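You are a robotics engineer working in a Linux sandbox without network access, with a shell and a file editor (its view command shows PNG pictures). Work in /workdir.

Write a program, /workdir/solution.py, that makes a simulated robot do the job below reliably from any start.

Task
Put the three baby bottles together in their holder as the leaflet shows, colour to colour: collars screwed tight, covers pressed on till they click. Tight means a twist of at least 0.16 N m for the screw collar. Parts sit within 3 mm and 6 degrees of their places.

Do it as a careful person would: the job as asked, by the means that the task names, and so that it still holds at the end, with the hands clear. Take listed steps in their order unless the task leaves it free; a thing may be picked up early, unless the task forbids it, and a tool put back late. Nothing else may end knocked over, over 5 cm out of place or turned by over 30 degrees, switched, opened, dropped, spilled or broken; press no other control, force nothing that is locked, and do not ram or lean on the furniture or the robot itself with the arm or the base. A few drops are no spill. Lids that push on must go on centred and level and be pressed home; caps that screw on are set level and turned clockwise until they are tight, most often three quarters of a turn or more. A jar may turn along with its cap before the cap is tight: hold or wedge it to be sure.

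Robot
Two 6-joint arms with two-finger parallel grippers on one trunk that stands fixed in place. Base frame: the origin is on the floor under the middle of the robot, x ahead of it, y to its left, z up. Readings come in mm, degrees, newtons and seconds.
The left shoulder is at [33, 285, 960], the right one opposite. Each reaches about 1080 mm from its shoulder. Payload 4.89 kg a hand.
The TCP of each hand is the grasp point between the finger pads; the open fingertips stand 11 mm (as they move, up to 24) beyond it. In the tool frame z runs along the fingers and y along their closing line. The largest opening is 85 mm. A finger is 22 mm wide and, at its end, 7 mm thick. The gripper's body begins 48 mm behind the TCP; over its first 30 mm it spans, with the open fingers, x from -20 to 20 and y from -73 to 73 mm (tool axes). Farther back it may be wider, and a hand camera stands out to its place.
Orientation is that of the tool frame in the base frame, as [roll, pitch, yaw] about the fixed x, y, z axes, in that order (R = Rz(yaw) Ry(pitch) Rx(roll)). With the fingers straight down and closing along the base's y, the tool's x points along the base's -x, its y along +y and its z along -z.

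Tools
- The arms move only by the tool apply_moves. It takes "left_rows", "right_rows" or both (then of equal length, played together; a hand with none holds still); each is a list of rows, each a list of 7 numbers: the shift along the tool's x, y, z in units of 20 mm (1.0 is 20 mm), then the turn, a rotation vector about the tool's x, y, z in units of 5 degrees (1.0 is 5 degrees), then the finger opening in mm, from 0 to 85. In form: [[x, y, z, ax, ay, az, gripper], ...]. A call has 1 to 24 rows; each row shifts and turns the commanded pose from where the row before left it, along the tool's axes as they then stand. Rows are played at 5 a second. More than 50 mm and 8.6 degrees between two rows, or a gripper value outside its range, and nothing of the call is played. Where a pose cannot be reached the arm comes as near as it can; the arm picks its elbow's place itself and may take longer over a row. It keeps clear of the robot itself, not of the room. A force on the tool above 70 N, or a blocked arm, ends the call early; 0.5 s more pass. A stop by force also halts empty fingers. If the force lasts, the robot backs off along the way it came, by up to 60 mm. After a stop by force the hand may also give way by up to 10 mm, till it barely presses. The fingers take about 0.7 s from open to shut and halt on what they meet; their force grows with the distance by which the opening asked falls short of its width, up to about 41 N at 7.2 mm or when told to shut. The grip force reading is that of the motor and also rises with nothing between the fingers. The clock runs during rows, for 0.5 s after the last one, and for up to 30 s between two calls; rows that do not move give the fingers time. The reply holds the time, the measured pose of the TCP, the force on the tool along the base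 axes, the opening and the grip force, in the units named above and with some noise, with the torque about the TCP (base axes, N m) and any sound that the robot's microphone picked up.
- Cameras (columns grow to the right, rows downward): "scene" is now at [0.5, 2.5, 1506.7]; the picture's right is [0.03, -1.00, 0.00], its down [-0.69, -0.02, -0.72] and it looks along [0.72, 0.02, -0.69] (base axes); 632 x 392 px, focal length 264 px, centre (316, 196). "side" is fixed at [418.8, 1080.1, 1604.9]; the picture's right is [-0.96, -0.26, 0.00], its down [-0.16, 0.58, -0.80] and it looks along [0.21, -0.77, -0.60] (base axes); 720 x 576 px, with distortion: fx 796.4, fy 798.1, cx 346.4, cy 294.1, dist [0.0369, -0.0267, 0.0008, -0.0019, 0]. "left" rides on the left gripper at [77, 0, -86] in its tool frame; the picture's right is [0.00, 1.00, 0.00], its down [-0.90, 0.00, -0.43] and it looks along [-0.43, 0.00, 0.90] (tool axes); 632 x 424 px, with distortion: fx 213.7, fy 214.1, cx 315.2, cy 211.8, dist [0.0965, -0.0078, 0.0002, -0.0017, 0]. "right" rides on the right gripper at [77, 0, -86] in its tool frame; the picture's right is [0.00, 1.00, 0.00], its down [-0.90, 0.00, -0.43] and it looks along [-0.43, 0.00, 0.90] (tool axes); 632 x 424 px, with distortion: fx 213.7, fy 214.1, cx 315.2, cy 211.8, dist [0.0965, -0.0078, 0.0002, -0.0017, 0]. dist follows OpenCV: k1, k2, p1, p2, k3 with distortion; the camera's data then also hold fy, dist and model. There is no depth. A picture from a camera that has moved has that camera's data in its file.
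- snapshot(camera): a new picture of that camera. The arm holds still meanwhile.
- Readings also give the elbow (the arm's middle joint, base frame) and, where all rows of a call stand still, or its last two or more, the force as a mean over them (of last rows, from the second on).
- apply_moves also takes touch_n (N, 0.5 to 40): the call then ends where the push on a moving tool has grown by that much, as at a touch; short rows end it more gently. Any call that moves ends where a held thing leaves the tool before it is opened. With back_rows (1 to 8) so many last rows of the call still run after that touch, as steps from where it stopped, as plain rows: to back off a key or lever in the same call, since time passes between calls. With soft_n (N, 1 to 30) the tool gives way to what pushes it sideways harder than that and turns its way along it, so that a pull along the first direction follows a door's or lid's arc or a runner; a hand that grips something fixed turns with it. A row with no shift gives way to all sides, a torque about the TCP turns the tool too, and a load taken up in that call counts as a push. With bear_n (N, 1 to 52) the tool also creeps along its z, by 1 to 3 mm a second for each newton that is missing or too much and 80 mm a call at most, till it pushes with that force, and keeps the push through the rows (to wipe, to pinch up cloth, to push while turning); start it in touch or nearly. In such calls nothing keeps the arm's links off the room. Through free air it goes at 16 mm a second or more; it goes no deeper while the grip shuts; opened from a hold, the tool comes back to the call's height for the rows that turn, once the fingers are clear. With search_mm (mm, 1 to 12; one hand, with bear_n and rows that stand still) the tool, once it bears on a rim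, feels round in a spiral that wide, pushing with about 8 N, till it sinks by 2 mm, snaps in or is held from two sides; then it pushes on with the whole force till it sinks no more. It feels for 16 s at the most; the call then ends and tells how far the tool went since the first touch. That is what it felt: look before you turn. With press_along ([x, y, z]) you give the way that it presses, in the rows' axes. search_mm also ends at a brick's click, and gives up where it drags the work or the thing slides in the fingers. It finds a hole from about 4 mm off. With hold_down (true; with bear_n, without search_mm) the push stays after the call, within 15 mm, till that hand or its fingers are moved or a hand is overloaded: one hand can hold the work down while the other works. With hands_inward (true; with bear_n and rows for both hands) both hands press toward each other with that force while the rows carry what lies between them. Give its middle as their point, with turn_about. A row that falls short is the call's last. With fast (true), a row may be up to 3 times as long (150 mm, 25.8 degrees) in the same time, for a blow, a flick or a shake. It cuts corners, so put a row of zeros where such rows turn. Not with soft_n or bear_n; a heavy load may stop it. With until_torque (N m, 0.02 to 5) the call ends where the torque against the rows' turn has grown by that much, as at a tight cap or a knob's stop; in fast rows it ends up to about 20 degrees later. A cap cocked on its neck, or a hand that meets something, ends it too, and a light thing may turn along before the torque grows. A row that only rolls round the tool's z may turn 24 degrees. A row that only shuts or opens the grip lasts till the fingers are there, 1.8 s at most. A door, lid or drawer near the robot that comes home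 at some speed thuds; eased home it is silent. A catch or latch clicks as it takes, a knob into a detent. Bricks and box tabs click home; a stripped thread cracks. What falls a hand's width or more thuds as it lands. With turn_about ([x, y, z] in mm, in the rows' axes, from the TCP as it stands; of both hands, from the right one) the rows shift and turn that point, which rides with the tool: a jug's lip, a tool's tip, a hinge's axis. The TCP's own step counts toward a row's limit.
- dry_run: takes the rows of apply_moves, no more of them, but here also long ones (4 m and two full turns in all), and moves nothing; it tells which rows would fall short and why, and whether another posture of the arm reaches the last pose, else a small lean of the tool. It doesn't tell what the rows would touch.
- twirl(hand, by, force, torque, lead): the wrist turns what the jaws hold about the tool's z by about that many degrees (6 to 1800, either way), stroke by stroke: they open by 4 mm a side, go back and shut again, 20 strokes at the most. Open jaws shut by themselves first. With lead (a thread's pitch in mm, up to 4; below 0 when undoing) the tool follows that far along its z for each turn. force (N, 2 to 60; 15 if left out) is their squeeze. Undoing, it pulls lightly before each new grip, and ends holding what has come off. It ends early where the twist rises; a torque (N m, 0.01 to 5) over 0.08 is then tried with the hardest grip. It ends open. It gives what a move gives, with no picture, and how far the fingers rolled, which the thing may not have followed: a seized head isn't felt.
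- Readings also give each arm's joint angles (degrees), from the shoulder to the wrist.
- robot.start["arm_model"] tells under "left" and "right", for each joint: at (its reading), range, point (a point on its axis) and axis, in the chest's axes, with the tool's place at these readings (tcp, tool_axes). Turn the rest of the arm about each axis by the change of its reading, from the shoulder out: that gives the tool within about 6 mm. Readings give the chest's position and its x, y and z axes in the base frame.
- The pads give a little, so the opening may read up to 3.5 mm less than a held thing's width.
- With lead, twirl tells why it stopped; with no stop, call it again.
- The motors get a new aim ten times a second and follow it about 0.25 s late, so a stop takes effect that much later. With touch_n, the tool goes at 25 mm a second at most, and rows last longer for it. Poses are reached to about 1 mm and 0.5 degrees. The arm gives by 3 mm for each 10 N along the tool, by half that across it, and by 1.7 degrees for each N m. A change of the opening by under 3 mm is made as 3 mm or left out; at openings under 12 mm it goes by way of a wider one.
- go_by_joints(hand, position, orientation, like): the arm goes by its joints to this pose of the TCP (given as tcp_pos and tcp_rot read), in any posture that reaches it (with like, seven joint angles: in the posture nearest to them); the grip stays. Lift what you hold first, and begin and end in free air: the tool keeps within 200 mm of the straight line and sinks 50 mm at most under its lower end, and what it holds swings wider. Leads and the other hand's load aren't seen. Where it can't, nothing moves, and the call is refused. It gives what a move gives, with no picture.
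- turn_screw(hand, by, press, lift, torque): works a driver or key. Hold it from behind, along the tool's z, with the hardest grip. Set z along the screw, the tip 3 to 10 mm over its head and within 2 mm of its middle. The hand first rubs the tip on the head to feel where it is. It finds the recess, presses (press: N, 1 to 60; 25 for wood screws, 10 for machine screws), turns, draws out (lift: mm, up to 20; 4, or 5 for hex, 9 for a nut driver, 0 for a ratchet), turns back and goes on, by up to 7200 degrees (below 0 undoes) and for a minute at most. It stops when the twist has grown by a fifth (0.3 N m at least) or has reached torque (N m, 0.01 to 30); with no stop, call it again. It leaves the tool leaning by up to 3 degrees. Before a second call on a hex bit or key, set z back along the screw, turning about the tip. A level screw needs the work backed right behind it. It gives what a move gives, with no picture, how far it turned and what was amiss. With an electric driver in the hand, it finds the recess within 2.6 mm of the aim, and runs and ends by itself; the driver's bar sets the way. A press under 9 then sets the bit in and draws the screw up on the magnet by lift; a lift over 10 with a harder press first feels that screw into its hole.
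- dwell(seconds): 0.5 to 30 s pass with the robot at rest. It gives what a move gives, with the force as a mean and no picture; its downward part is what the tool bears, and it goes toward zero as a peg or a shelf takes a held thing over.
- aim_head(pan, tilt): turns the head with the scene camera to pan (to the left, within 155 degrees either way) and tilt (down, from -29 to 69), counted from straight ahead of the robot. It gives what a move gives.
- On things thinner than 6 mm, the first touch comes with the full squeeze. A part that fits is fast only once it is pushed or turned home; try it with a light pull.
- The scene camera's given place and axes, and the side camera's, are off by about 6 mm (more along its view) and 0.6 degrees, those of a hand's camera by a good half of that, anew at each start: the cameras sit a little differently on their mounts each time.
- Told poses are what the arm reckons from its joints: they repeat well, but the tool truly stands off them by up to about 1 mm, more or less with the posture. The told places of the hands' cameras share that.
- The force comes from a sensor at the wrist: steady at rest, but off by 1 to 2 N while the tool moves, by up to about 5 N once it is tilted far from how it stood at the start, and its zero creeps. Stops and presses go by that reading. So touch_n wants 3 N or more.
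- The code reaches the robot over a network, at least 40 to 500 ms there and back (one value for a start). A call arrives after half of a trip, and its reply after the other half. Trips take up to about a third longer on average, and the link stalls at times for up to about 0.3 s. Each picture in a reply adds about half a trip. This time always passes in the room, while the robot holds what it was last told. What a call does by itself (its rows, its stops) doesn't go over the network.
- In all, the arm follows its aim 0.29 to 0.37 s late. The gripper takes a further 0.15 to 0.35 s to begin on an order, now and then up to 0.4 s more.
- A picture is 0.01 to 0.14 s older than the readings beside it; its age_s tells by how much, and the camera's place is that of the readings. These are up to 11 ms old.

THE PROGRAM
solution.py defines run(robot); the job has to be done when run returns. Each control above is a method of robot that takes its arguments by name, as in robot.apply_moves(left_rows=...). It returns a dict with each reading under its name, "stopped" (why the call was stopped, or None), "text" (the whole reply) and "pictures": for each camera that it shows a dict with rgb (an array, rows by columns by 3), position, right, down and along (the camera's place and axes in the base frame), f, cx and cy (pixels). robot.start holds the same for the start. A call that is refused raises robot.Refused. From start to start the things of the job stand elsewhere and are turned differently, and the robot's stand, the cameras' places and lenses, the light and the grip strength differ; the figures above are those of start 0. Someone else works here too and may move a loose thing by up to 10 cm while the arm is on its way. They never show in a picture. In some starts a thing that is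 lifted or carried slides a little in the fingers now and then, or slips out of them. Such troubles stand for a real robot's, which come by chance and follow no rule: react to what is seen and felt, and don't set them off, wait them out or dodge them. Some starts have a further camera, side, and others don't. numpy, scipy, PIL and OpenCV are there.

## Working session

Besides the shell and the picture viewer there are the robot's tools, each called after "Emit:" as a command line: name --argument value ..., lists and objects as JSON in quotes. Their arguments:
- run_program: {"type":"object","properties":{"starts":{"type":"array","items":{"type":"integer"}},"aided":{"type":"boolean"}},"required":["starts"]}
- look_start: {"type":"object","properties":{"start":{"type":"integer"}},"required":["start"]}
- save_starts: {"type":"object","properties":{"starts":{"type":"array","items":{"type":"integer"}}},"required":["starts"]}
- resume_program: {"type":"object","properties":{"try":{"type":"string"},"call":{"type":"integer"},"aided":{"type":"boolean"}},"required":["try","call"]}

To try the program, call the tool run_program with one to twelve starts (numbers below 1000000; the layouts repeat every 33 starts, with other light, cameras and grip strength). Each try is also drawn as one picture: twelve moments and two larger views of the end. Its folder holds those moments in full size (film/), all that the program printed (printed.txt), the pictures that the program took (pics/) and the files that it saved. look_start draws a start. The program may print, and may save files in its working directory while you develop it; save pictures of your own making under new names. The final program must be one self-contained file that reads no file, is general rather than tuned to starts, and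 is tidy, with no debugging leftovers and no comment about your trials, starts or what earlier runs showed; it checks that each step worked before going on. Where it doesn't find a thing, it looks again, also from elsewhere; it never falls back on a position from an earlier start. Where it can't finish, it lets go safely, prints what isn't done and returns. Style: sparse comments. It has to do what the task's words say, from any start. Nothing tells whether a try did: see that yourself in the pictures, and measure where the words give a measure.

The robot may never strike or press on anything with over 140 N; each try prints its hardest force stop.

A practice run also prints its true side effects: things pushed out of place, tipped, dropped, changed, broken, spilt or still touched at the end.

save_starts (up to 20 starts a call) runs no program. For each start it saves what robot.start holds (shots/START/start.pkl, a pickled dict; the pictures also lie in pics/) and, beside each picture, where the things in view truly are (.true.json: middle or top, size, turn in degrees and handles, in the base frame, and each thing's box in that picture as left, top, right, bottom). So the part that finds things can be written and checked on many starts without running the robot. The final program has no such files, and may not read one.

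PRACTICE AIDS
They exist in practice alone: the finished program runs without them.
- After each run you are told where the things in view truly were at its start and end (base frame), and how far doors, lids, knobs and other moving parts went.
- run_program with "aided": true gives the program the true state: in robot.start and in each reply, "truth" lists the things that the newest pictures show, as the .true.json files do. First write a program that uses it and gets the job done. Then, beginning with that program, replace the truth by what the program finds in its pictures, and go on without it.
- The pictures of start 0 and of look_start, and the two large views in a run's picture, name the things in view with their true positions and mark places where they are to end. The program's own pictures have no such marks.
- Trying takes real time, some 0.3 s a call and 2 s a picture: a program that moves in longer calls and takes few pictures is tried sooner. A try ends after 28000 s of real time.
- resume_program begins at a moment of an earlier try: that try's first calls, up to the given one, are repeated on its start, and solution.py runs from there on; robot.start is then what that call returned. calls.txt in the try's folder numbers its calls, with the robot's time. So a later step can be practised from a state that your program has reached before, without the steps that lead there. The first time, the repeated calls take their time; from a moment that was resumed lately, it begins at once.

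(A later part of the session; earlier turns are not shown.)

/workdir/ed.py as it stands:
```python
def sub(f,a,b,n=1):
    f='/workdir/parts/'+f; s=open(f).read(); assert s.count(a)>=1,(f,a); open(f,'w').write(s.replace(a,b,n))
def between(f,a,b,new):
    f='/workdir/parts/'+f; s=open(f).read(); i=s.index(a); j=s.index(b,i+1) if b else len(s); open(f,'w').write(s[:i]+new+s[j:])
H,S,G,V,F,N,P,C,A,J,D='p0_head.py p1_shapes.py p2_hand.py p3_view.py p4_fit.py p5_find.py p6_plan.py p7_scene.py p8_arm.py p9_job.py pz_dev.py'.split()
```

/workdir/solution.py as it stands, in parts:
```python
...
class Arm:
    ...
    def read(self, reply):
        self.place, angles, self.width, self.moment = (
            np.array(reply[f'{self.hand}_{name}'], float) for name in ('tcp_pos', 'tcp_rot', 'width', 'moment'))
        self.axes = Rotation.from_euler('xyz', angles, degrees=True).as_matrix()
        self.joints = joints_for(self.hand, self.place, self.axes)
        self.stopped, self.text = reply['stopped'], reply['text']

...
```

```bash
cd /workdir; sed -n 1541,2012p solution.py
```

```text
        """Looks all over the table and on the stacks for the parts whose place isn't known."""
        scene, views = self.scene, list(views) + self.sweep()
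        scene.loose += find(views, scene.missing, scene.table, scene.things, raised=10, doubtful=doubtful)
        for y in (0, -330, 330):
            if scene.missing:
                close = self.look_around(np.append(scene.stacks['pink'][0].foot[:2] + [0, y], MAT + 20))
                for colour, stack in scene.stacks.items():
                    due = ORDER[min(len(stack), len(ORDER)) - 1]
                    if y == 0 and (due, colour_of(due, colour)) in scene.missing:
                        self.sight_on_stack(close, scene.seat(due, colour), colour)
                views += close
        if scene.missing:
            scene.loose += find(views, scene.missing, scene.table, scene.things, raised=25)

    def search(self, part):
        """Looks for a part that isn't where it was, and for what it may have knocked: round that place, then everywhere."""
        scene, spot = self.scene, np.append(part.heart[:2], MAT + 30)
        scene.loose = [thing for thing in scene.loose if thing is not part]
        scene.unsure = [spot]
        views, lost = self.look_around(spot), [part]
        for thing in [thing for thing in scene.loose if norm(thing.heart - spot) < 200]:
            trial = thing.copy()
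            fit([trial], views, (3, 2), NUDGED, [other for other in scene.things if other is not thing])
            if trial.seen > 40 and certainty(trial) < 0.6 or norm(trial.heart - thing.heart) > 4:
                scene.loose.remove(thing)
                lost.append(thing)
        for colour, stack in scene.stacks.items():
            if norm((stack[0].foot - spot)[:2]) < 60 and part in lost and self.sight_on_stack(views, part, colour):
                lost.remove(part)
        if lost:
            area = np.clip(spot[:2] + [[-220], [220]], *WORK_AREA)
            found = find(views, [(thing.kind, thing.colour) for thing in lost], scene.table, scene.things, area, raised=10)
            sure = [thing for thing in found if certainty(thing) > DOUBT]
            scene.loose += sure
            if len(sure) < len(lost):
                self.hunt(views, [thing for thing in found if thing not in sure])
        scene.unsure = []

    def sight_on_stack(self, views, part, colour):
        """Whether the part is on that stack; it joins the stack if it belongs there and sits properly."""
        scene = self.scene
        if any(thing.kind == part.kind for thing in scene.stacks[colour]):
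            return False
        seat, trials = scene.seat(part.kind, colour), []
        askew = itertools.product((3, 14), [heading(azimuth, 25) for azimuth in range(0, 360, 45)] if len(views) > 1 else [])
        for lift, axis in [(lift, UP) for lift in (0, 6, 12, 18)] + list(askew):
            trials.append(Thing(part.kind, part.colour, seat.foot + UP * lift, axis))
            fit(trials[-1:], views, (5, 4, 3, 2) if axis is UP else (8, 6, 5, 4, 3, 2), FREE, scene.things)
            if certainty(trials[-1]) > DOUBT:
                break
        best = max(trials, key=lambda trial: trial.score)
        if certainty(best) < 0.55:
            return False
        off = best.heart - seat.heart
        seated = norm(off[:2]) < 3.5 and abs(off[2]) < 5.5 and best.tilt < 7
        if seated and colour in scene.waiting_for(part.kind) and seat.colour == part.colour:
            scene.stacks[colour].append(seat)
        elif len(views) > 1:
            scene.loose.append(best)
        return seated or len(views) > 1

    def review(self, view, target):
        """Refines the target's place, and returns the loose parts near it that are no longer where they were."""
        scene, gone = self.scene, []
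        for thing in scene.loose:
            if norm(thing.heart - target.heart) > 240:
                continue
            trial = thing.copy()
            others = [other for other in scene.things if other is not thing]
            fit([trial], [view], (4, 3, 2), STANDING / 2 if thing.tilt < 0.1 else NUDGED, others)
            if trial.seen > 30 and certainty(trial) < (0.5 if thing is target else 0.3):
                gone.append(thing)
            elif thing is target:
                thing.foot, thing.axis = trial.foot, trial.axis
        return gone

    def sight_hold(self, arm, view):
        """Measures how the part lies in the fingers; tells whether that could be made out."""
        part = arm.load()
        best = fit_held(part, view)
        if certainty(best) < 0.35:
            return False
        arm.hold.foot, arm.hold.axis = arm.axes.T @ (best.foot - arm.place), arm.axes.T @ best.axis
        return True

    def sight_holder(self, view, colour, hiding=()):
        """Follows the holder's drift, then that of one stack within its ring; tells whether the holder is still there."""
        scene = self.scene
        others, stack = scene.things + list(hiding), scene.stacks[colour]
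        before = stack[-1].copy()
        if fit(scene.built, [view], (6, 4, 2), SLIDING, others) < 0.25 and stack[0].seen > 30:
            self.find_holder()
            return False
        fit(stack[1:] or stack, [view], (2.5, 1.5), STANDING * [0.2, 0.2, 1, 1, 1, 1], others)
        # A flat view says little about the distance along it.
        sight = unit(stack[-1].heart - view.eye)
        along = unit(sight * [1, 1, 0])
        doubtful = along * ((stack[-1].foot - before.foot) @ along) * ramp(-sight[2], 0.8, 0.4)
        for thing in scene.built:
            thing.foot = thing.foot - doubtful
        return True

    def find_holder(self):
        scene = self.scene
        middle = scene.stacks['pink'][0].foot
        scene.unsure = [middle]
        views = self.look_around(middle + UP * 30)
        scene.unsure = []
        rings = find(views, RINGS, scene.table, scene.loose, np.clip(middle[:2] + [[-230], [230]], *WORK_AREA), thorough=False)
        if len(rings) > 1:
            new, old = (np.array([ring.foot for ring in row]) for row in (rings, [scene.stacks[r.colour][0] for r in rings]))
            yaw = np.degrees(np.angle(complex(*(new[0] - new[1])[:2]) / complex(*(old[0] - old[1])[:2])))
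            for thing in scene.built:
                thing.move(np.append((new - old).mean(0) * [1, 1, 0], UP * yaw), old.mean(0))
        fit(scene.built, views, (6, 4, 2), SLIDING, scene.things)

    # ---- taking and putting

    def grasp(self, thing, pick):
        """Comes down from above and shuts the fingers on the thing; tells whether they hold it."""
        arm, hold = pick.arm, pick.hold
        place, axes = hold.pose_near(thing, pick.axes)
        arm.reach(place + way_out(axes) * (pick.rise - 10), axes)
        arm.feel(place, axes, 5)
        if norm(arm.place - place) < 4:
            arm.grip(squeeze(thing, hold.width))
            if max(arm.opening + 1.2, 0.85 * hold.width - 4) < arm.width < hold.width + 4:
                return True
            arm.grip(pick.opening)
        arm.rise(pick.rise, way_out(axes))
        return False

    def take(self, part, pick):
        arm, hold = pick.arm, pick.hold
        arm.opening = pick.opening
        self.travel(arm, pick.above, pick.axes)
        gone = self.review(arm.look(), part)
        for thing in gone:
            self.search(thing)
        if gone:
            raise Mishap(f'a {gone[0].kind} has been moved')
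        if not self.grasp(part, pick):
            self.search(part)
            raise Mishap(f'the fingers missed the {part.kind}')
        self.scene.loose.remove(part)
        arm.hold, arm.part, hold.taken_at = hold, part, part.tilt
        hold.foot = arm.axes.T @ (part.foot - arm.place) * [1, 0, 1]
        arm.rise(pick.rise, way_out(arm.axes))

    def let_go(self, arm, height):
        part, width = arm.load(), arm.hold.width
        arm.hold = None
        arm.grip(width + 12)
        arm.rise(height)
        arm.part = None
        return part

    def hover(self, arm, goal, colour=None):
        """Brings the held part right over goal(); returns the tool's pose with the part down there."""
        for _ in range(4):
            thing, obstacles, rise = goal()
            put = Stop(arm, arm.hold, thing, obstacles, (12,), rise)
            if put.cost == np.inf:
                break
            self.travel(arm, put.above, put.axes)
            view = arm.look()
            if not self.sight_hold(arm, view) and colour:
                break
            if colour and not self.sight_holder(view, colour, [arm.load()]):
                continue
            place, axes = arm.hold.pose_near(goal()[0], arm.axes)
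            if norm(place - put.place) < 6 and norm(turn_of(axes @ put.axes.T)) < 5:
                arm.reach(place + UP * (rise - 8), axes)
                return place, axes
        raise Mishap(f'the {arm.part.kind} lies badly in the fingers')

    def insert(self, arm, colour):
        scene, kind = self.scene, arm.part.kind
        for along, across in PROBES:
            place, axes = self.hover(arm, lambda: scene.goal(kind, colour, arm.part), colour)
            aside = axes[:, 1] * across + np.cross(UP, axes[:, 1]) * along
            place = place + aside
            arm.reach(arm.place + aside, axes)
            arm.feel(place - UP * 5, axes, 5, slow=20 if kind == 'teat' else 11)
            if kind == 'teat' and arm.place[2] - place[2] < DROPS_IN[kind]:
                # The flattened teat is tight on the vent's knob: let it spring back, and push its flange down.
                arm.feel(place, axes, 12, slow=20)
                arm.grip(30)
                arm.feel(place - UP * 5, axes, 5, slow=20)
                break
            if arm.place[2] - place[2] < DROPS_IN[kind]:
                break
            arm.rise(place[2] + HOVER[kind] - arm.place[2])
        else:
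            raise Mishap(f'the {kind} would not go into place')
        part = self.let_go(arm, HOVER[kind] + 10)
        if kind in ('collar', 'cover'):  # these are checked by feel as they are fastened
            return scene.stacks[colour].append(scene.seat(kind, colour))
        if angle_between(arm.axes[:, 2], -UP) > 20:
            poses = viewpoints(arm, part.heart, self.obstacles())
            if poses:
                self.travel(arm, *min(poses, key=lambda pose: norm(turn_of(pose[1] @ arm.axes.T))))
        view = arm.look()
        if self.sight_holder(view, colour, [scene.seat(kind, colour)]) and self.sight_on_stack([view], part, colour):
            self.sight_holder(view, colour)
        else:
            self.search(part)

    def lay_down(self, arm, put):
        place, axes = self.hover(arm, lambda: (put.thing, put.obstacles, put.rise))
        arm.feel(place - UP * 4, axes, 4, slow=10)
        self.search(self.let_go(arm, LOOK_RISE))

    def install(self, kind):
        """Puts one part of that kind onto its stack, or lays one down so that it can be."""
        scene = self.scene
        fitting = {part: [c for c in scene.waiting_for(kind) if colour_of(kind, c) == part.colour]
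                   for part in sorted(scene.loose, key=lambda part: -part.tilt) if part.kind == kind}
        due = [part for part, colours in fitting.items() if colours]
        if not due:
            self.stalls[kind] += 3
            return self.hunt()
        for part in due:
            goals = {colour: scene.goal(kind, colour, part) for colour in fitting[part]}
            straight = next(plans(self.arms, part, scene.around(part), goals.values(), True), NO_PLAN)
            aside = scene.detour(self.arms, part, goals.values()) if straight[0] > AWKWARD else NO_PLAN
            direct = straight[0] < aside[0] + AWKWARD / 2
            cost, pick, put = straight if direct else aside
            if cost == np.inf:
                continue
            try:
                self.take(part, pick)
                if direct:
                    return self.insert(pick.arm, next(colour for colour, goal in goals.items() if goal[0] is put.thing))
                return self.lay_down(pick.arm, put)
            except Mishap:
                pick.arm.failures[kind, part.colour, pick.hold.slant] += 1
                raise
        self.stalls[kind] += 1
        self.work_free(due[self.stalls[kind] % len(due)])

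    def work_free(self, part):
        """Gets a part that can't be gripped properly where it lies into the open."""
        shove = self.scene.shove(self.arms, part)
        try:
            if shove is None:
                raise Mishap(f'the {part.colour} {part.kind} is out of reach')
            arm, axes, arm.opening = shove.arm, shove.axes, shove.opening
            self.scene.shoves.append((part.heart, shove.start))
            self.travel(arm, shove.start + UP * 60, axes)
            arm.feel(shove.start, axes, 4)
            if norm(arm.place - shove.start) < 4:
                if shove.width:
                    arm.grip(squeeze(part, shove.width))
                    arm.feel(arm.place + UP * LIFT, axes, 10)
                arm.feel(arm.place + shove.shift, axes, 6)
                if shove.width:
                    arm.feel(arm.place - UP * (part.lowest + LIFT + 3 - TABLE), axes, 4, slow=20)
                    arm.grip(shove.opening)
            arm.rise(60)
        finally:
            self.search(part)

    def bring_holder_near(self):
        """Draws the holder toward the robot if a ring is too far away for screwing."""
        scene = self.scene
        shift = scene.holder_shift()
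        if norm(shift) == 0:
            return
        ring = scene.stacks['pink'][0]
        pick = min((Stop(arm, Hold('ring', *GRIPS['ring'][0], slant), ring, scene.obstacles([ring]), (20,), LOOK_RISE)
                    for arm in self.arms for slant in (0, -15, 15)), key=lambda stop: stop.cost)
        if pick.cost == np.inf:
            return
        arm, arm.opening = pick.arm, pick.opening
        self.travel(arm, pick.above, pick.axes)
        if not self.sight_holder(arm.look(), 'pink') or not self.grasp(ring, pick):
            raise Mishap('the fingers missed the holder')
        before = arm.place
        arm.feel(arm.place + shift, arm.axes, 10)
        for thing in scene.built:
            thing.foot = thing.foot + (arm.place - before) * [1, 1, 0]
        arm.grip(pick.opening)
        arm.rise(LOOK_RISE)
        self.find_holder()

    # ---- screwing and pressing

    def best_arm(self, thing, obstacles, width, poses):
        """The arm and the pose, out of poses(arm), that are best for working on the thing."""
        choices = []
        for arm in self.arms:
            places, axes = map(np.array, zip(*poses(arm)))
            cost = appraise(arm, places, axes, obstacles, hand_points(width + 12 * (width > 0), width), 20)
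            best, near = cost.argmin(), norm(arm.place - thing.foot) < 250
            choices.append((cost[best] - 3 * near, arm, places[best], axes[best]))
        cost, *choice = min(choices, key=lambda choice: choice[0])
        if cost == np.inf:
            raise Mishap(f'the {thing.colour} {thing.kind} is out of reach')
        return choice

    def grip_collar(self, arm, collar, axes, height, width):
        """Shuts the fingers on the collar's body or upper step, and tells whether they are on it."""
        arm.roll_to(axes)
        place = collar.foot + UP * (height + finger_reach(width))
        arm.reach(np.append(place[:2], arm.place[2]), axes)
        for _ in range(3):
            arm.feel(place, axes, 5)
            arm.grip(0)
            excess = arm.width - width
            if -1.7 < excess < 2 and abs(arm.place[2] - place[2]) < 1.6:
                return True
            place = place + UP * np.sign(excess) * 1.3
            arm.grip(COLLAR_OPENING)
        return False

    def stroke(self, arm, collar, press, angle):
        """Turns the collar, pressing so that the bottle can't spin along; tells whether the twist rose."""
        slack, roll, width = arm.moment[2], arm.joints[5], arm.width
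        arm.bear(press)
        rolls = np.linspace(0, angle, 25)[1:]
        stopped = arm.play([(arm.place, arm.axes @ turn(UP * r)) for r in rolls], bear_n=press, until_torque=STOP_TWIST)
        held = 'torque' in arm.stopped if stopped else abs(arm.moment[2] - slack) > TIGHT_TWIST
        held = held and abs(arm.width - width) < 3
        self.turns[collar] = max(self.turns[collar] + (arm.joints[5] - roll) * MIRROR[arm.hand][1], 0)
        collar.foot[2] = max(SET_DOWN['collar'] - self.turns[collar] / 360 * PITCH, HOME['collar'])
        arm.grip(COLLAR_OPENING)
        arm.rise(collar.foot[2] + 50 - arm.place[2])
        return held

    def screw(self, colour):
        stack = self.scene.stacks[colour]
        collar = stack[-1]
        place = collar.foot + UP * (COLLAR_STEP[0] + finger_reach(COLLAR_STEP[1]))
        arm, _, start = self.best_arm(collar, self.obstacles(stack), COLLAR_STEP[1],
                                      lambda arm: [(place, wound_back(arm.hand, place))])
        arm.opening = COLLAR_OPENING
        self.travel(arm, place + UP * 45, start)
        if not self.sight_holder(arm.look(), colour):
            raise Mishap('the holder has been moved')
        for grip, press, angle in STROKES[self.turns[collar] > LEAST_TURN:]:
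            if not self.grip_collar(arm, collar, start, *grip):
                break
            if self.stroke(arm, collar, press, angle):
                back = self.turns[collar] + 40
                if self.turns[collar] > LEAST_TURN:
                    self.fastened.add(collar)
                elif self.grip_collar(arm, collar, start @ turn(UP * back), *COLLAR_BODY):  # it jammed askew on the thread
                    self.stroke(arm, collar, 8, -back)
                break
        arm.rise(collar.foot[2] + 85 - arm.place[2])
        if collar not in self.fastened:
            if self.turns[collar] == 0:
                self.search(stack.pop())
            raise Mishap(f'the {colour} collar did not come tight')

    def press(self, colour):
        stack = self.scene.stacks[colour]
        cover = stack[-1]
        spot = cover.foot + UP * cover.shape.top
        arm, place, axes = self.best_arm(cover, self.obstacles(stack), 0, lambda arm: pressing_poses(arm.hand, spot))
        arm.opening = 0.0
        self.travel(arm, place + UP * 20, axes)
        arm.reach(place + UP * 15, axes)
        arm.feel(place - UP * 6, axes, 6, slow=12)
        on_top = abs(arm.place[2] - place[2]) < 4
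        for force in (34, 46):
            if on_top and cover not in self.fastened:
                arm.bear(force, 5)
                if 'snap' in arm.text or 'click' in arm.text:
                    cover.foot[2] = HOME['cover']
                    self.fastened.add(cover)
        arm.rise(30)
        if cover not in self.fastened:
            self.search(stack.pop())
            raise Mishap(f'the {colour} cover did not click')

    # ---- the whole

    def spare_place(self, arm):
        """Where the held part can be laid down, if possible the way that it lay before."""
        part, obstacles = arm.load(), self.obstacles([arm.part])
        for tilt in sorted(LAID_AT[part.kind], key=lambda tilt: abs(tilt - arm.hold.taken_at)) + [part.tilt]:
            puts = [Stop(arm, arm.hold, thing, obstacles, (12,), rise)
                    for thing, _, rise in self.scene.lay_downs(part, obstacles, tilt)]
            for put in sorted(puts, key=lambda put: put.cost):
                if put.cost < np.inf and self.way_to(arm, put.above, put.axes) is not None:
                    return put
        return None

    def free_hand(self, arm):
        """Lays down what the hand still holds, at worst right where it is, or finds what it has lost."""
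        if arm.hold is None:
            part, arm.part = arm.part, None
            return self.search(part)
        self.stalls[arm.hold] += 1
        put = self.spare_place(arm) if self.stalls[arm.hold] < 4 else None
        if put:
            return self.lay_down(arm, put)
        arm.feel(arm.place - UP * (arm.load().lowest - TABLE + 4), arm.axes, 4)
        self.search(self.let_go(arm, LOOK_RISE))

    def inspect(self, kind):
        """Makes sure that the parts of this kind are all still on their stacks, before they are covered."""
        scene = self.scene
        views = self.look_around(scene.stacks['pink'][0].foot + UP * 90)
        fit(scene.built, views, (4, 2), SLIDING, scene.things)
        self.inspected.add(kind)
        for colour, stack in scene.stacks.items():
            if stack[-1].kind == kind:
                part = stack.pop()
                if not self.sight_on_stack(views, part, colour):
                    self.search(part)

    def next_step(self, kind, persevere):
        for arm in self.arms:
            if arm.part is not None:
                return lambda: self.free_hand(arm)
        fasten = dict(collar=self.screw, cover=self.press).get(kind)
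        for colour, stack in self.scene.stacks.items():
            if fasten and stack[-1].kind == kind and stack[-1] not in self.fastened:
                return lambda: fasten(colour)
        if persevere and self.scene.waiting_for(kind) and self.stalls[kind] < STALLS:
            self.inspected.discard(kind)
            return lambda: self.install(kind)
        if not fasten and kind not in self.inspected:
            return lambda: self.inspect(kind)
        return None

    def attempt(self, step, *arguments):
        try:
            step(*arguments)
        except (Mishap, ValueError) as mishap:
            print(f'Note: {mishap}.')

    def assemble(self):
        if self.scene.missing:
            self.attempt(self.hunt)
        self.attempt(self.bring_holder_near)
        for kind in ORDER:
            for count in range(ATTEMPTS + 6):
                step = self.next_step(kind, count < ATTEMPTS)
                if step is None:
                    break
                self.attempt(step)

    def withdraw(self):
        for arm in self.arms * 4:
            if arm.hold is not None:
                self.attempt(self.free_hand, arm)
        for arm in self.arms * 2:
            self.attempt(self.park, arm)

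    def undone(self):
        if self.scene is None:
            return ['nothing is assembled']
        left = []
        for colour, stack in self.scene.stacks.items():
            left += [f'{colour} {t.kind} not fast' for t in stack if t.kind in ('collar', 'cover') and t not in self.fastened]
            left += [f'no {kind} on the {colour} place' for kind in ORDER[len(stack) - 1:]]
        return left


def run(robot):
    job = Job(robot)
    for _ in range(3):
        if job.scene is None:
            job.attempt(job.survey)
    if job.scene is not None:
        job.assemble()
    job.withdraw()
    print('Not done: ' + '; '.join(job.undone()) + '.' if job.undone() else 'The three bottles are assembled.')
```

```bash
cd /workdir; awk 'length>128{print NR": "length": "$0}' solution.py; python -m pyflakes solution.py 2>&1 | head; cat build.py; grep -n "DEV" parts/p[0-9]* | wc -l
```

```text
1078: 129:                 insecure = 4 * taper[k] + skew / 2 + np.hypot(x[k, 0], tip[k, 0] - 8) / 2 + max(width - 2 * part.shape.radius, 0)
python3.13: No module named pyflakes
import glob,re,sys
final='final' in sys.argv
fs=[f for f in sorted(glob.glob('/workdir/parts/p*.py')) if not (final and 'pz_' in f)]
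s=''.join(open(f).read() for f in fs)
if final: s=''.join(l for l in s.splitlines(True) if not l.rstrip().endswith('# DEV')); s=re.sub(r'\n{4,}','\n\n\n',s)
if 'resume' in sys.argv: s+=f"\nDBG.start = ({glob.glob('/workdir/runs/'+sys.argv[2]+'*')[0]!r}, {sys.argv[3]})\n"
compile(s,'s','exec'); open('/workdir/solution.py','w').write(s); print(len(s.splitlines()),'lines')
37
```

```bash
cd /workdir; cat > /tmp/e.py <<'E'
from ed import *
sub(P,"""                insecure = 4 * taper[k] + skew / 2 + np.hypot(x[k, 0], tip[k, 0] - 8) / 2 + max(width - 2 * part.shape.radius, 0)
""","""                off_centre = np.hypot(x[k, 0], tip[k, 0] - 8)
                insecure = 4 * taper[k] + (skew + off_centre) / 2 + max(width - 2 * part.shape.radius, 0)
""")
E
PYTHONPATH=/workdir python /tmp/e.py; python build.py final; awk 'length>128' solution.py | wc -l
cat > /tmp/unused.py <<'E'
import ast,re,collections
src=open('/workdir/solution.py').read()
t=ast.parse(src)
names=collections.Counter(re.findall(r'[A-Za-z_][A-Za-z_0-9]*',src))
defs=set()
for n in ast.walk(t):
    if isinstance(n,(ast.FunctionDef,ast.ClassDef)): defs.add(n.name)
    if isinstance(n,ast.Name) and isinstance(n.ctx,ast.Store): defs.add(n.id)
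    if isinstance(n,ast.Attribute) and isinstance(n.ctx,ast.Store): defs.add(n.attr)
    if isinstance(n,ast.arg): defs.add(n.arg)
print([d for d in defs if names[d]<2])
# unused locals
for f in ast.walk(t):
    if isinstance(f,ast.FunctionDef):
        st={n.id for n in ast.walk(f) if isinstance(n,ast.Name) and isinstance(n.ctx,ast.Store)}|{a.arg for a in f.args.args}
        ld={n.id for n in ast.walk(f) if isinstance(n,ast.Name) and isinstance(n.ctx,ast.Load)}
        u=st-ld-{'_','self','cls'}
        if u: print(f.name,u)
E
python /tmp/unused.py; cp -r parts parts_037; cp solution.py solution_037.txt
```

```text
2013 lines
0
[]
```

Emit:
run_program --starts '[29,30,31,32,132,133]'

```text
start 29: the program ran to its end; ended at 1117 s after 570 calls; force stops 0; side effects: none; picture: runs/037_start29/film.png
truly, at the start (base frame, mm): bottle holder middle [657.0, -11.0, 755.0], turned 163.0 degrees; feeding bottle middle [535.0, 294.0, 799.0], turned 20.0 degrees; vent tube middle [776.0, -181.0, 782.0], turned 13.0 degrees; rubber teat middle [688.0, -216.0, 768.0], turned -89.0 degrees; feeding bottle middle [815.0, 402.0, 799.0], turned 102.0 degrees; vent tube middle [783.0, -367.0, 761.0], turned 77.0 degrees; rubber teat middle [640.0, -282.0, 768.0], turned -134.0 degrees; feeding bottle middle [731.0, 489.0, 766.0], turned 173.0 degrees; vent tube middle [744.0, -431.0, 761.0], turned -88.0 degrees; rubber teat middle [488.0, -311.0, 764.0], turned -128.0 degrees; screw collar middle [530.0, -418.0, 758.0], turned 129.0 degrees; teat cover middle [820.0, 285.0, 771.0], turned -133.0 degrees; screw collar middle [554.0, -201.0, 758.0], turned -54.0 degrees; teat cover middle [629.0, 268.0, 771.0], turned 42.0 degrees; screw collar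 middle [566.0, -339.0, 758.0], turned -91.0 degrees; teat cover middle [527.0, 380.0, 771.0], turned -94.0 degrees
truly, at the end (base frame, mm): bottle holder middle [659.0, -11.0, 755.0], turned 163.0 degrees; feeding bottle middle [741.0, -38.0, 803.0], turned -14.0 degrees; vent tube middle [741.0, -37.0, 828.0], turned 6.0 degrees; rubber teat middle [660.0, -12.0, 876.0], turned -107.0 degrees; feeding bottle middle [660.0, -12.0, 803.0], turned 76.0 degrees; vent tube middle [660.0, -12.0, 828.0], turned 174.0 degrees; rubber teat middle [741.0, -38.0, 876.0], turned -109.0 degrees; feeding bottle middle [577.0, 14.0, 803.0], turned -155.0 degrees; vent tube middle [578.0, 13.0, 828.0], turned -132.0 degrees; rubber teat middle [577.0, 13.0, 876.0], turned -147.0 degrees; screw collar middle [741.0, -38.0, 854.0], turned -52.0 degrees; teat cover middle [741.0, -38.0, 880.0], turned -132.0 degrees; screw collar middle [660.0, -12.0, 854.0], turned 122.0 degrees; teat cover middle [660.0, -12.0, 880.0], turned -3.0 degrees; screw collar middle [577.0, 14.0, 854.0], turned 135.0 degrees; teat cover middle [577.0, 14.0, 880.0], turned -169.0 degrees
Note: the bottle slipped out of the fingers.
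Note: a vent has been moved.
Note: the teat slipped out of the fingers.
The three bottles are assembled.

start 30: the program ran to its end; ended at 933 s after 446 calls; force stops 0; side effects: none; picture: runs/037_start30/film.png
truly, at the start (base frame, mm): bottle holder middle [716.0, 86.0, 755.0], turned -159.0 degrees; feeding bottle middle [793.0, 380.0, 799.0], turned 37.0 degrees; vent tube middle [839.0, -107.0, 756.0], turned 151.0 degrees; rubber teat middle [756.0, -132.0, 768.0], turned 127.0 degrees; feeding bottle middle [558.0, 520.0, 799.0], turned 167.0 degrees; vent tube middle [706.0, -217.0, 761.0], turned 136.0 degrees; rubber teat middle [890.0, -335.0, 764.0], turned 113.0 degrees; feeding bottle middle [688.0, 349.0, 799.0], turned 174.0 degrees; vent tube middle [827.0, -240.0, 761.0], turned -89.0 degrees; rubber teat middle [532.0, -321.0, 760.0], turned 99.0 degrees; screw collar middle [620.0, -333.0, 758.0], turned 156.0 degrees; teat cover middle [623.0, 267.0, 771.0], turned -132.0 degrees; screw collar middle [570.0, -124.0, 758.0], turned 163.0 degrees; teat cover middle [582.0, 404.0, 771.0], turned -174.0 degrees; screw collar middle [644.0, -228.0, 758.0], turned -15.0 degrees; teat cover middle [664.0, 480.0, 771.0], turned -170.0 degrees
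truly, at the end (base frame, mm): bottle holder middle [716.0, 88.0, 755.0], turned -160.0 degrees; feeding bottle middle [798.0, 118.0, 803.0], turned 19.0 degrees; vent tube middle [717.0, 87.0, 828.0], turned -24.0 degrees; rubber teat middle [637.0, 58.0, 876.0], turned 134.0 degrees; feeding bottle middle [717.0, 87.0, 803.0], turned 146.0 degrees; vent tube middle [799.0, 118.0, 828.0], turned 66.0 degrees; rubber teat middle [717.0, 88.0, 876.0], turned 156.0 degrees; feeding bottle middle [636.0, 58.0, 803.0], turned 154.0 degrees; vent tube middle [636.0, 58.0, 828.0], turned -78.0 degrees; rubber teat middle [798.0, 118.0, 876.0], turned 139.0 degrees; screw collar middle [798.0, 118.0, 854.0], turned -143.0 degrees; teat cover middle [798.0, 118.0, 880.0], turned -106.0 degrees; screw collar middle [717.0, 87.0, 854.0], turned 13.0 degrees; teat cover middle [717.0, 87.0, 880.0], turned -174.0 degrees; screw collar middle [636.0, 58.0, 854.0], turned 143.0 degrees; teat cover middle [636.0, 58.0, 880.0], turned 115.0 degrees
The three bottles are assembled.

start 31: the program ran to its end; ended at 860 s after 447 calls; force stops 0; side effects: none; picture: runs/037_start31/film.png
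truly, at the start (base frame, mm): bottle holder middle [769.0, 5.0, 755.0], turned 145.0 degrees; feeding bottle middle [890.0, 421.0, 799.0], turned -5.0 degrees; vent tube middle [920.0, -234.0, 794.0], turned -90.0 degrees; rubber teat middle [811.0, -193.0, 768.0], turned 28.0 degrees; feeding bottle middle [969.0, 366.0, 799.0], turned 176.0 degrees; vent tube middle [982.0, -356.0, 782.0], turned 84.0 degrees; rubber teat middle [1004.0, -268.0, 760.0], turned 66.0 degrees; feeding bottle middle [711.0, 313.0, 799.0], turned -91.0 degrees; vent tube middle [907.0, -321.0, 761.0], turned 169.0 degrees; rubber teat middle [844.0, -263.0, 768.0], turned -45.0 degrees; screw collar middle [738.0, -366.0, 758.0], turned 23.0 degrees; teat cover middle [634.0, 242.0, 768.0], turned 153.0 degrees; screw collar middle [648.0, -207.0, 755.0], turned -10.0 degrees; teat cover middle [787.0, 303.0, 771.0], turned 16.0 degrees; screw collar middle [645.0, -423.0, 755.0], turned -8.0 degrees; teat cover middle [770.0, 374.0, 771.0], turned -4.0 degrees
truly, at the end (base frame, mm): bottle holder middle [770.0, 7.0, 755.0], turned 145.0 degrees; feeding bottle middle [841.0, -42.0, 803.0], turned -129.0 degrees; vent tube middle [770.0, 8.0, 828.0], turned -70.0 degrees; rubber teat middle [700.0, 56.0, 876.0], turned -47.0 degrees; feeding bottle middle [770.0, 8.0, 803.0], turned 143.0 degrees; vent tube middle [841.0, -42.0, 828.0], turned 22.0 degrees; rubber teat middle [771.0, 8.0, 876.0], turned 58.0 degrees; feeding bottle middle [700.0, 56.0, 803.0], turned -174.0 degrees; vent tube middle [700.0, 56.0, 828.0], turned 127.0 degrees; rubber teat middle [841.0, -42.0, 876.0], turned -117.0 degrees; screw collar middle [841.0, -42.0, 854.0], turned 179.0 degrees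; teat cover middle [841.0, -42.0, 880.0], turned 144.0 degrees; screw collar middle [770.0, 8.0, 854.0], turned -163.0 degrees; teat cover middle [770.0, 8.0, 880.0], turned 31.0 degrees; screw collar middle [700.0, 56.0, 854.0], turned 174.0 degrees; teat cover middle [700.0, 56.0, 880.0], turned -34.0 degrees
The three bottles are assembled.

start 32: the program ran to its end; ended at 1201 s after 499 calls; force stops 0; side effects: none; picture: runs/037_start32/film.png
truly, at the start (base frame, mm): bottle holder middle [751.0, -10.0, 755.0], turned -12.0 degrees; feeding bottle middle [826.0, 355.0, 799.0], turned -56.0 degrees; vent tube middle [753.0, -132.0, 756.0], turned -14.0 degrees; rubber teat middle [859.0, -183.0, 768.0], turned 93.0 degrees; feeding bottle middle [779.0, 213.0, 799.0], turned 18.0 degrees; vent tube middle [881.0, -279.0, 757.0], turned -114.0 degrees; rubber teat middle [838.0, -419.0, 764.0], turned -111.0 degrees; feeding bottle middle [747.0, 453.0, 799.0], turned 141.0 degrees; vent tube middle [769.0, -411.0, 756.0], turned 162.0 degrees; rubber teat middle [763.0, -322.0, 768.0], turned 82.0 degrees; screw collar middle [626.0, -434.0, 750.0], turned -55.0 degrees; teat cover middle [558.0, 197.0, 767.0], turned 49.0 degrees; screw collar middle [612.0, -130.0, 755.0], turned -16.0 degrees; teat cover middle [699.0, 336.0, 771.0], turned 38.0 degrees; screw collar middle [552.0, -264.0, 757.0], turned 156.0 degrees; teat cover middle [622.0, 458.0, 771.0], turned 156.0 degrees
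truly, at the end (base frame, mm): bottle holder middle [751.0, -9.0, 755.0], turned -12.0 degrees; feeding bottle middle [668.0, 8.0, 803.0], turned -115.0 degrees; vent tube middle [837.0, -26.0, 828.0], turned -62.0 degrees; rubber teat middle [668.0, 8.0, 876.0], turned 57.0 degrees; feeding bottle middle [752.0, -9.0, 803.0], turned -12.0 degrees; vent tube middle [753.0, -9.0, 828.0], turned 99.0 degrees; rubber teat middle [753.0, -9.0, 876.0], turned -113.0 degrees; feeding bottle middle [836.0, -26.0, 803.0], turned 138.0 degrees; vent tube middle [668.0, 8.0, 828.0], turned 40.0 degrees; rubber teat middle [836.0, -26.0, 876.0], turned 90.0 degrees; screw collar middle [668.0, 8.0, 854.0], turned 143.0 degrees; teat cover middle [668.0, 8.0, 880.0], turned 71.0 degrees; screw collar middle [752.0, -9.0, 854.0], turned 178.0 degrees; teat cover middle [752.0, -9.0, 880.0], turned 38.0 degrees; screw collar middle [836.0, -26.0, 854.0], turned -8.0 degrees; teat cover middle [836.0, -26.0, 880.0], turned 126.0 degrees
The three bottles are assembled.

start 132: the program ran to its end; ended at 886 s after 477 calls; force stops 0; side effects: none; picture: runs/037_start132/film.png
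truly, at the start (base frame, mm): bottle holder middle [812.0, 64.0, 755.0], turned 23.0 degrees; feeding bottle middle [889.0, 336.0, 799.0], turned -180.0 degrees; vent tube middle [739.0, -157.0, 756.0], turned -168.0 degrees; rubber teat middle [811.0, -168.0, 768.0], turned -153.0 degrees; feeding bottle middle [619.0, 246.0, 799.0], turned -159.0 degrees; vent tube middle [942.0, -209.0, 782.0], turned -106.0 degrees; rubber teat middle [585.0, -248.0, 760.0], turned 86.0 degrees; feeding bottle middle [867.0, 418.0, 799.0], turned -167.0 degrees; vent tube middle [935.0, -375.0, 782.0], turned 19.0 degrees; rubber teat middle [700.0, -395.0, 768.0], turned 100.0 degrees; screw collar middle [595.0, -326.0, 755.0], turned 162.0 degrees; teat cover middle [713.0, 200.0, 771.0], turned 167.0 degrees; screw collar middle [616.0, -148.0, 756.0], turned -114.0 degrees; teat cover middle [628.0, 410.0, 771.0], turned 92.0 degrees; screw collar middle [855.0, -432.0, 750.0], turned 104.0 degrees; teat cover middle [720.0, 335.0, 771.0], turned 61.0 degrees
truly, at the end (base frame, mm): bottle holder middle [807.0, 74.0, 755.0], turned 23.0 degrees; feeding bottle middle [728.0, 40.0, 803.0], turned 133.0 degrees; vent tube middle [886.0, 109.0, 828.0], turned 102.0 degrees; rubber teat middle [886.0, 108.0, 876.0], turned -146.0 degrees; feeding bottle middle [807.0, 74.0, 803.0], turned 151.0 degrees; vent tube middle [806.0, 74.0, 828.0], turned -96.0 degrees; rubber teat middle [728.0, 40.0, 876.0], turned 159.0 degrees; feeding bottle middle [886.0, 108.0, 803.0], turned 170.0 degrees; vent tube middle [728.0, 41.0, 828.0], turned 31.0 degrees; rubber teat middle [807.0, 73.0, 876.0], turned 122.0 degrees; screw collar middle [728.0, 40.0, 854.0], turned 69.0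 degrees; teat cover middle [728.0, 40.0, 880.0], turned 143.0 degrees; screw collar middle [807.0, 74.0, 854.0], turned 49.0 degrees; teat cover middle [807.0, 74.0, 880.0], turned 107.0 degrees; screw collar middle [886.0, 108.0, 854.0], turned -123.0 degrees; teat cover middle [886.0, 108.0, 880.0], turned -15.0 degrees
The three bottles are assembled.

start 133: the program ran to its end; ended at 886 s after 449 calls; force stops 0; side effects: none; picture: runs/037_start133/film.png
truly, at the start (base frame, mm): bottle holder middle [729.0, 101.0, 755.0], turned -76.0 degrees; feeding bottle middle [740.0, 400.0, 799.0], turned -89.0 degrees; vent tube middle [658.0, -81.0, 757.0], turned -13.0 degrees; rubber teat middle [569.0, -99.0, 768.0], turned 54.0 degrees; feeding bottle middle [769.0, 300.0, 799.0], turned -31.0 degrees; vent tube middle [834.0, -344.0, 782.0], turned 114.0 degrees; rubber teat middle [854.0, -192.0, 760.0], turned -163.0 degrees; feeding bottle middle [751.0, 503.0, 799.0], turned -3.0 degrees; vent tube middle [739.0, -209.0, 761.0], turned 161.0 degrees; rubber teat middle [658.0, -262.0, 768.0], turned 21.0 degrees; screw collar middle [568.0, -385.0, 750.0], turned 111.0 degrees; teat cover middle [512.0, 252.0, 767.0], turned -146.0 degrees; screw collar middle [503.0, -105.0, 755.0], turned -90.0 degrees; teat cover middle [619.0, 387.0, 771.0], turned -153.0 degrees; screw collar middle [480.0, -304.0, 750.0], turned 97.0 degrees; teat cover middle [627.0, 495.0, 771.0], turned 118.0 degrees
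truly, at the end (base frame, mm): bottle holder middle [729.0, 104.0, 755.0], turned -76.0 degrees; feeding bottle middle [710.0, 187.0, 803.0], turned -98.0 degrees; vent tube middle [731.0, 103.0, 828.0], turned 114.0 degrees; rubber teat middle [751.0, 21.0, 876.0], turned 40.0 degrees; feeding bottle middle [730.0, 104.0, 803.0], turned -77.0 degrees; vent tube middle [710.0, 187.0, 828.0], turned 175.0 degrees; rubber teat middle [731.0, 103.0, 876.0], turned -165.0 degrees; feeding bottle middle [751.0, 21.0, 803.0], turned -24.0 degrees; vent tube middle [751.0, 21.0, 828.0], turned 14.0 degrees; rubber teat middle [709.0, 188.0, 876.0], turned 60.0 degrees; screw collar middle [710.0, 187.0, 854.0], turned -79.0 degrees; teat cover middle [710.0, 187.0, 880.0], turned -122.0 degrees; screw collar middle [730.0, 104.0, 854.0], turned 6.0 degrees; teat cover middle [730.0, 104.0, 880.0], turned -138.0 degrees; screw collar middle [751.0, 21.0, 854.0], turned -54.0 degrees; teat cover middle [751.0, 21.0, 880.0], turned 27.0 degrees
The three bottles are assembled.
```

View /workdir/runs/037_start29/film.png

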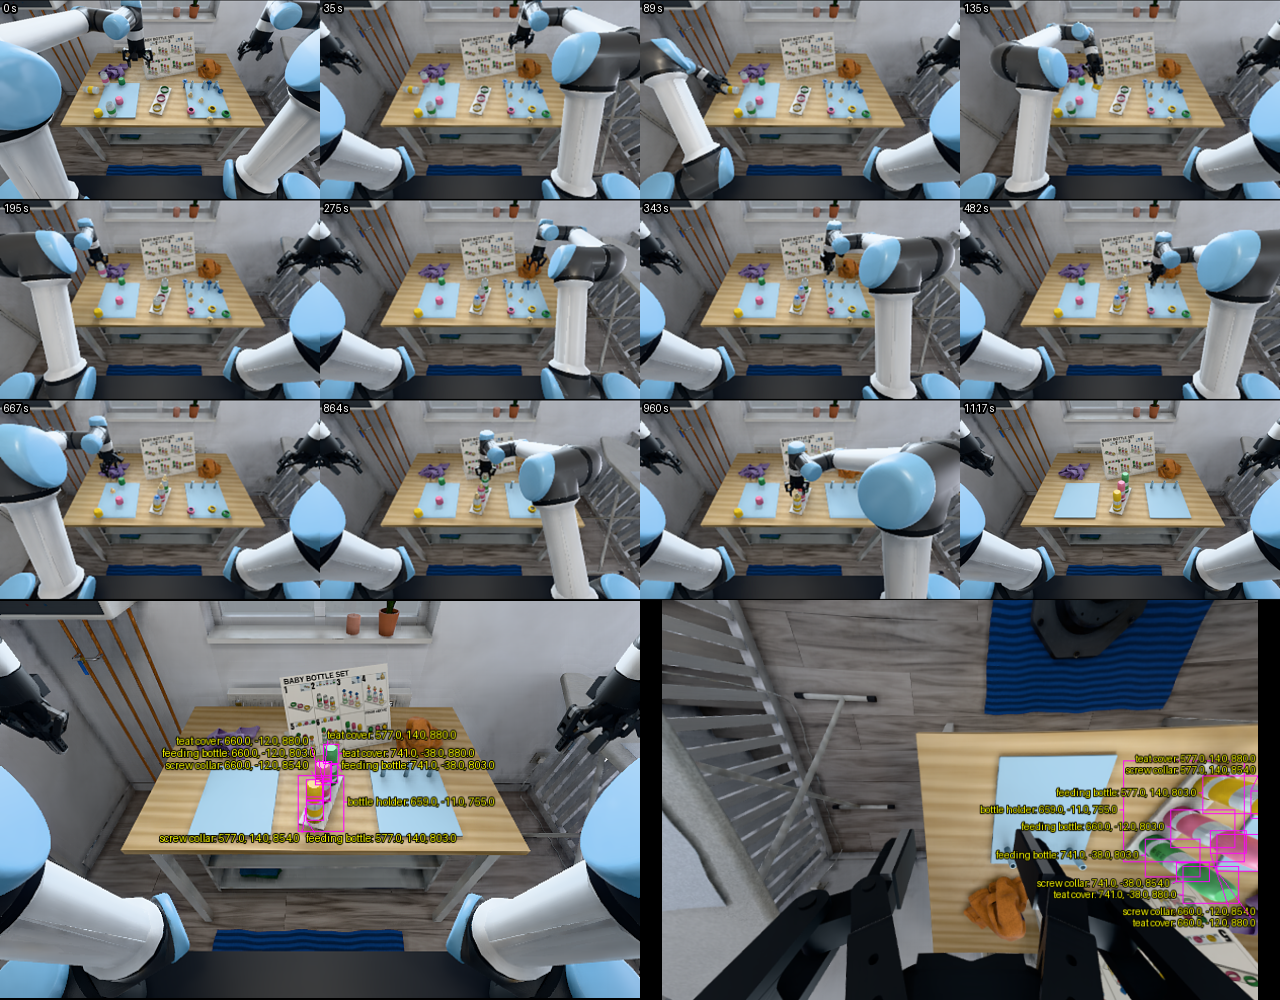

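```bash
cd /workdir; ls runs/037_start29 runs/037_start29/film; grep -n -i "torque\|snap\|click\|thud" runs/037_start29/calls.txt | head -30; head -5 runs/037_start29/calls.txt
```

```text
runs/037_start29:
calls.txt
film
film.png
pics
printed.txt
solution.py

runs/037_start29/film:
00_0s.png
01_35s.png
02_89s.png
03_135s.png
04_195s.png
05_275s.png
06_343s.png
07_482s.png
08_667s.png
09_864s.png
10_960s.png
11_1117s.png
3:3 4.6 s snapshot
5:5 7.7 s snapshot
7:7 10.5 s snapshot
9:9 12.9 s snapshot
11:11 15.8 s snapshot
13:13 19.1 s snapshot
16:16 27.1 s snapshot
18:18 30.1 s snapshot
20:20 33.0 s snapshot
22:22 35.4 s snapshot
24:24 38.3 s snapshot
26:26 41.5 s snapshot
30:30 81.9 s snapshot
40:40 99.0 s snapshot
42:42 102.0 s snapshot
44:44 105.5 s snapshot
46:46 109.2 s snapshot
49:49 118.3 s snapshot
59:59 139.4 s snapshot
66:66 151.7 s snapshot
68:68 155.0 s snapshot
76:76 170.4 s snapshot
78:78 172.3 s snapshot
83:83 181.2 s snapshot
85:85 185.1 s snapshot
94:94 201.9 s snapshot
103:103 215.2 s snapshot
105:105 217.3 s snapshot
107:107 219.8 s snapshot
109:109 223.5 s snapshot
1 2.2 s apply_moves
2 4.5 s apply_moves
3 4.6 s snapshot
4 7.6 s apply_moves
5 7.7 s snapshot
```

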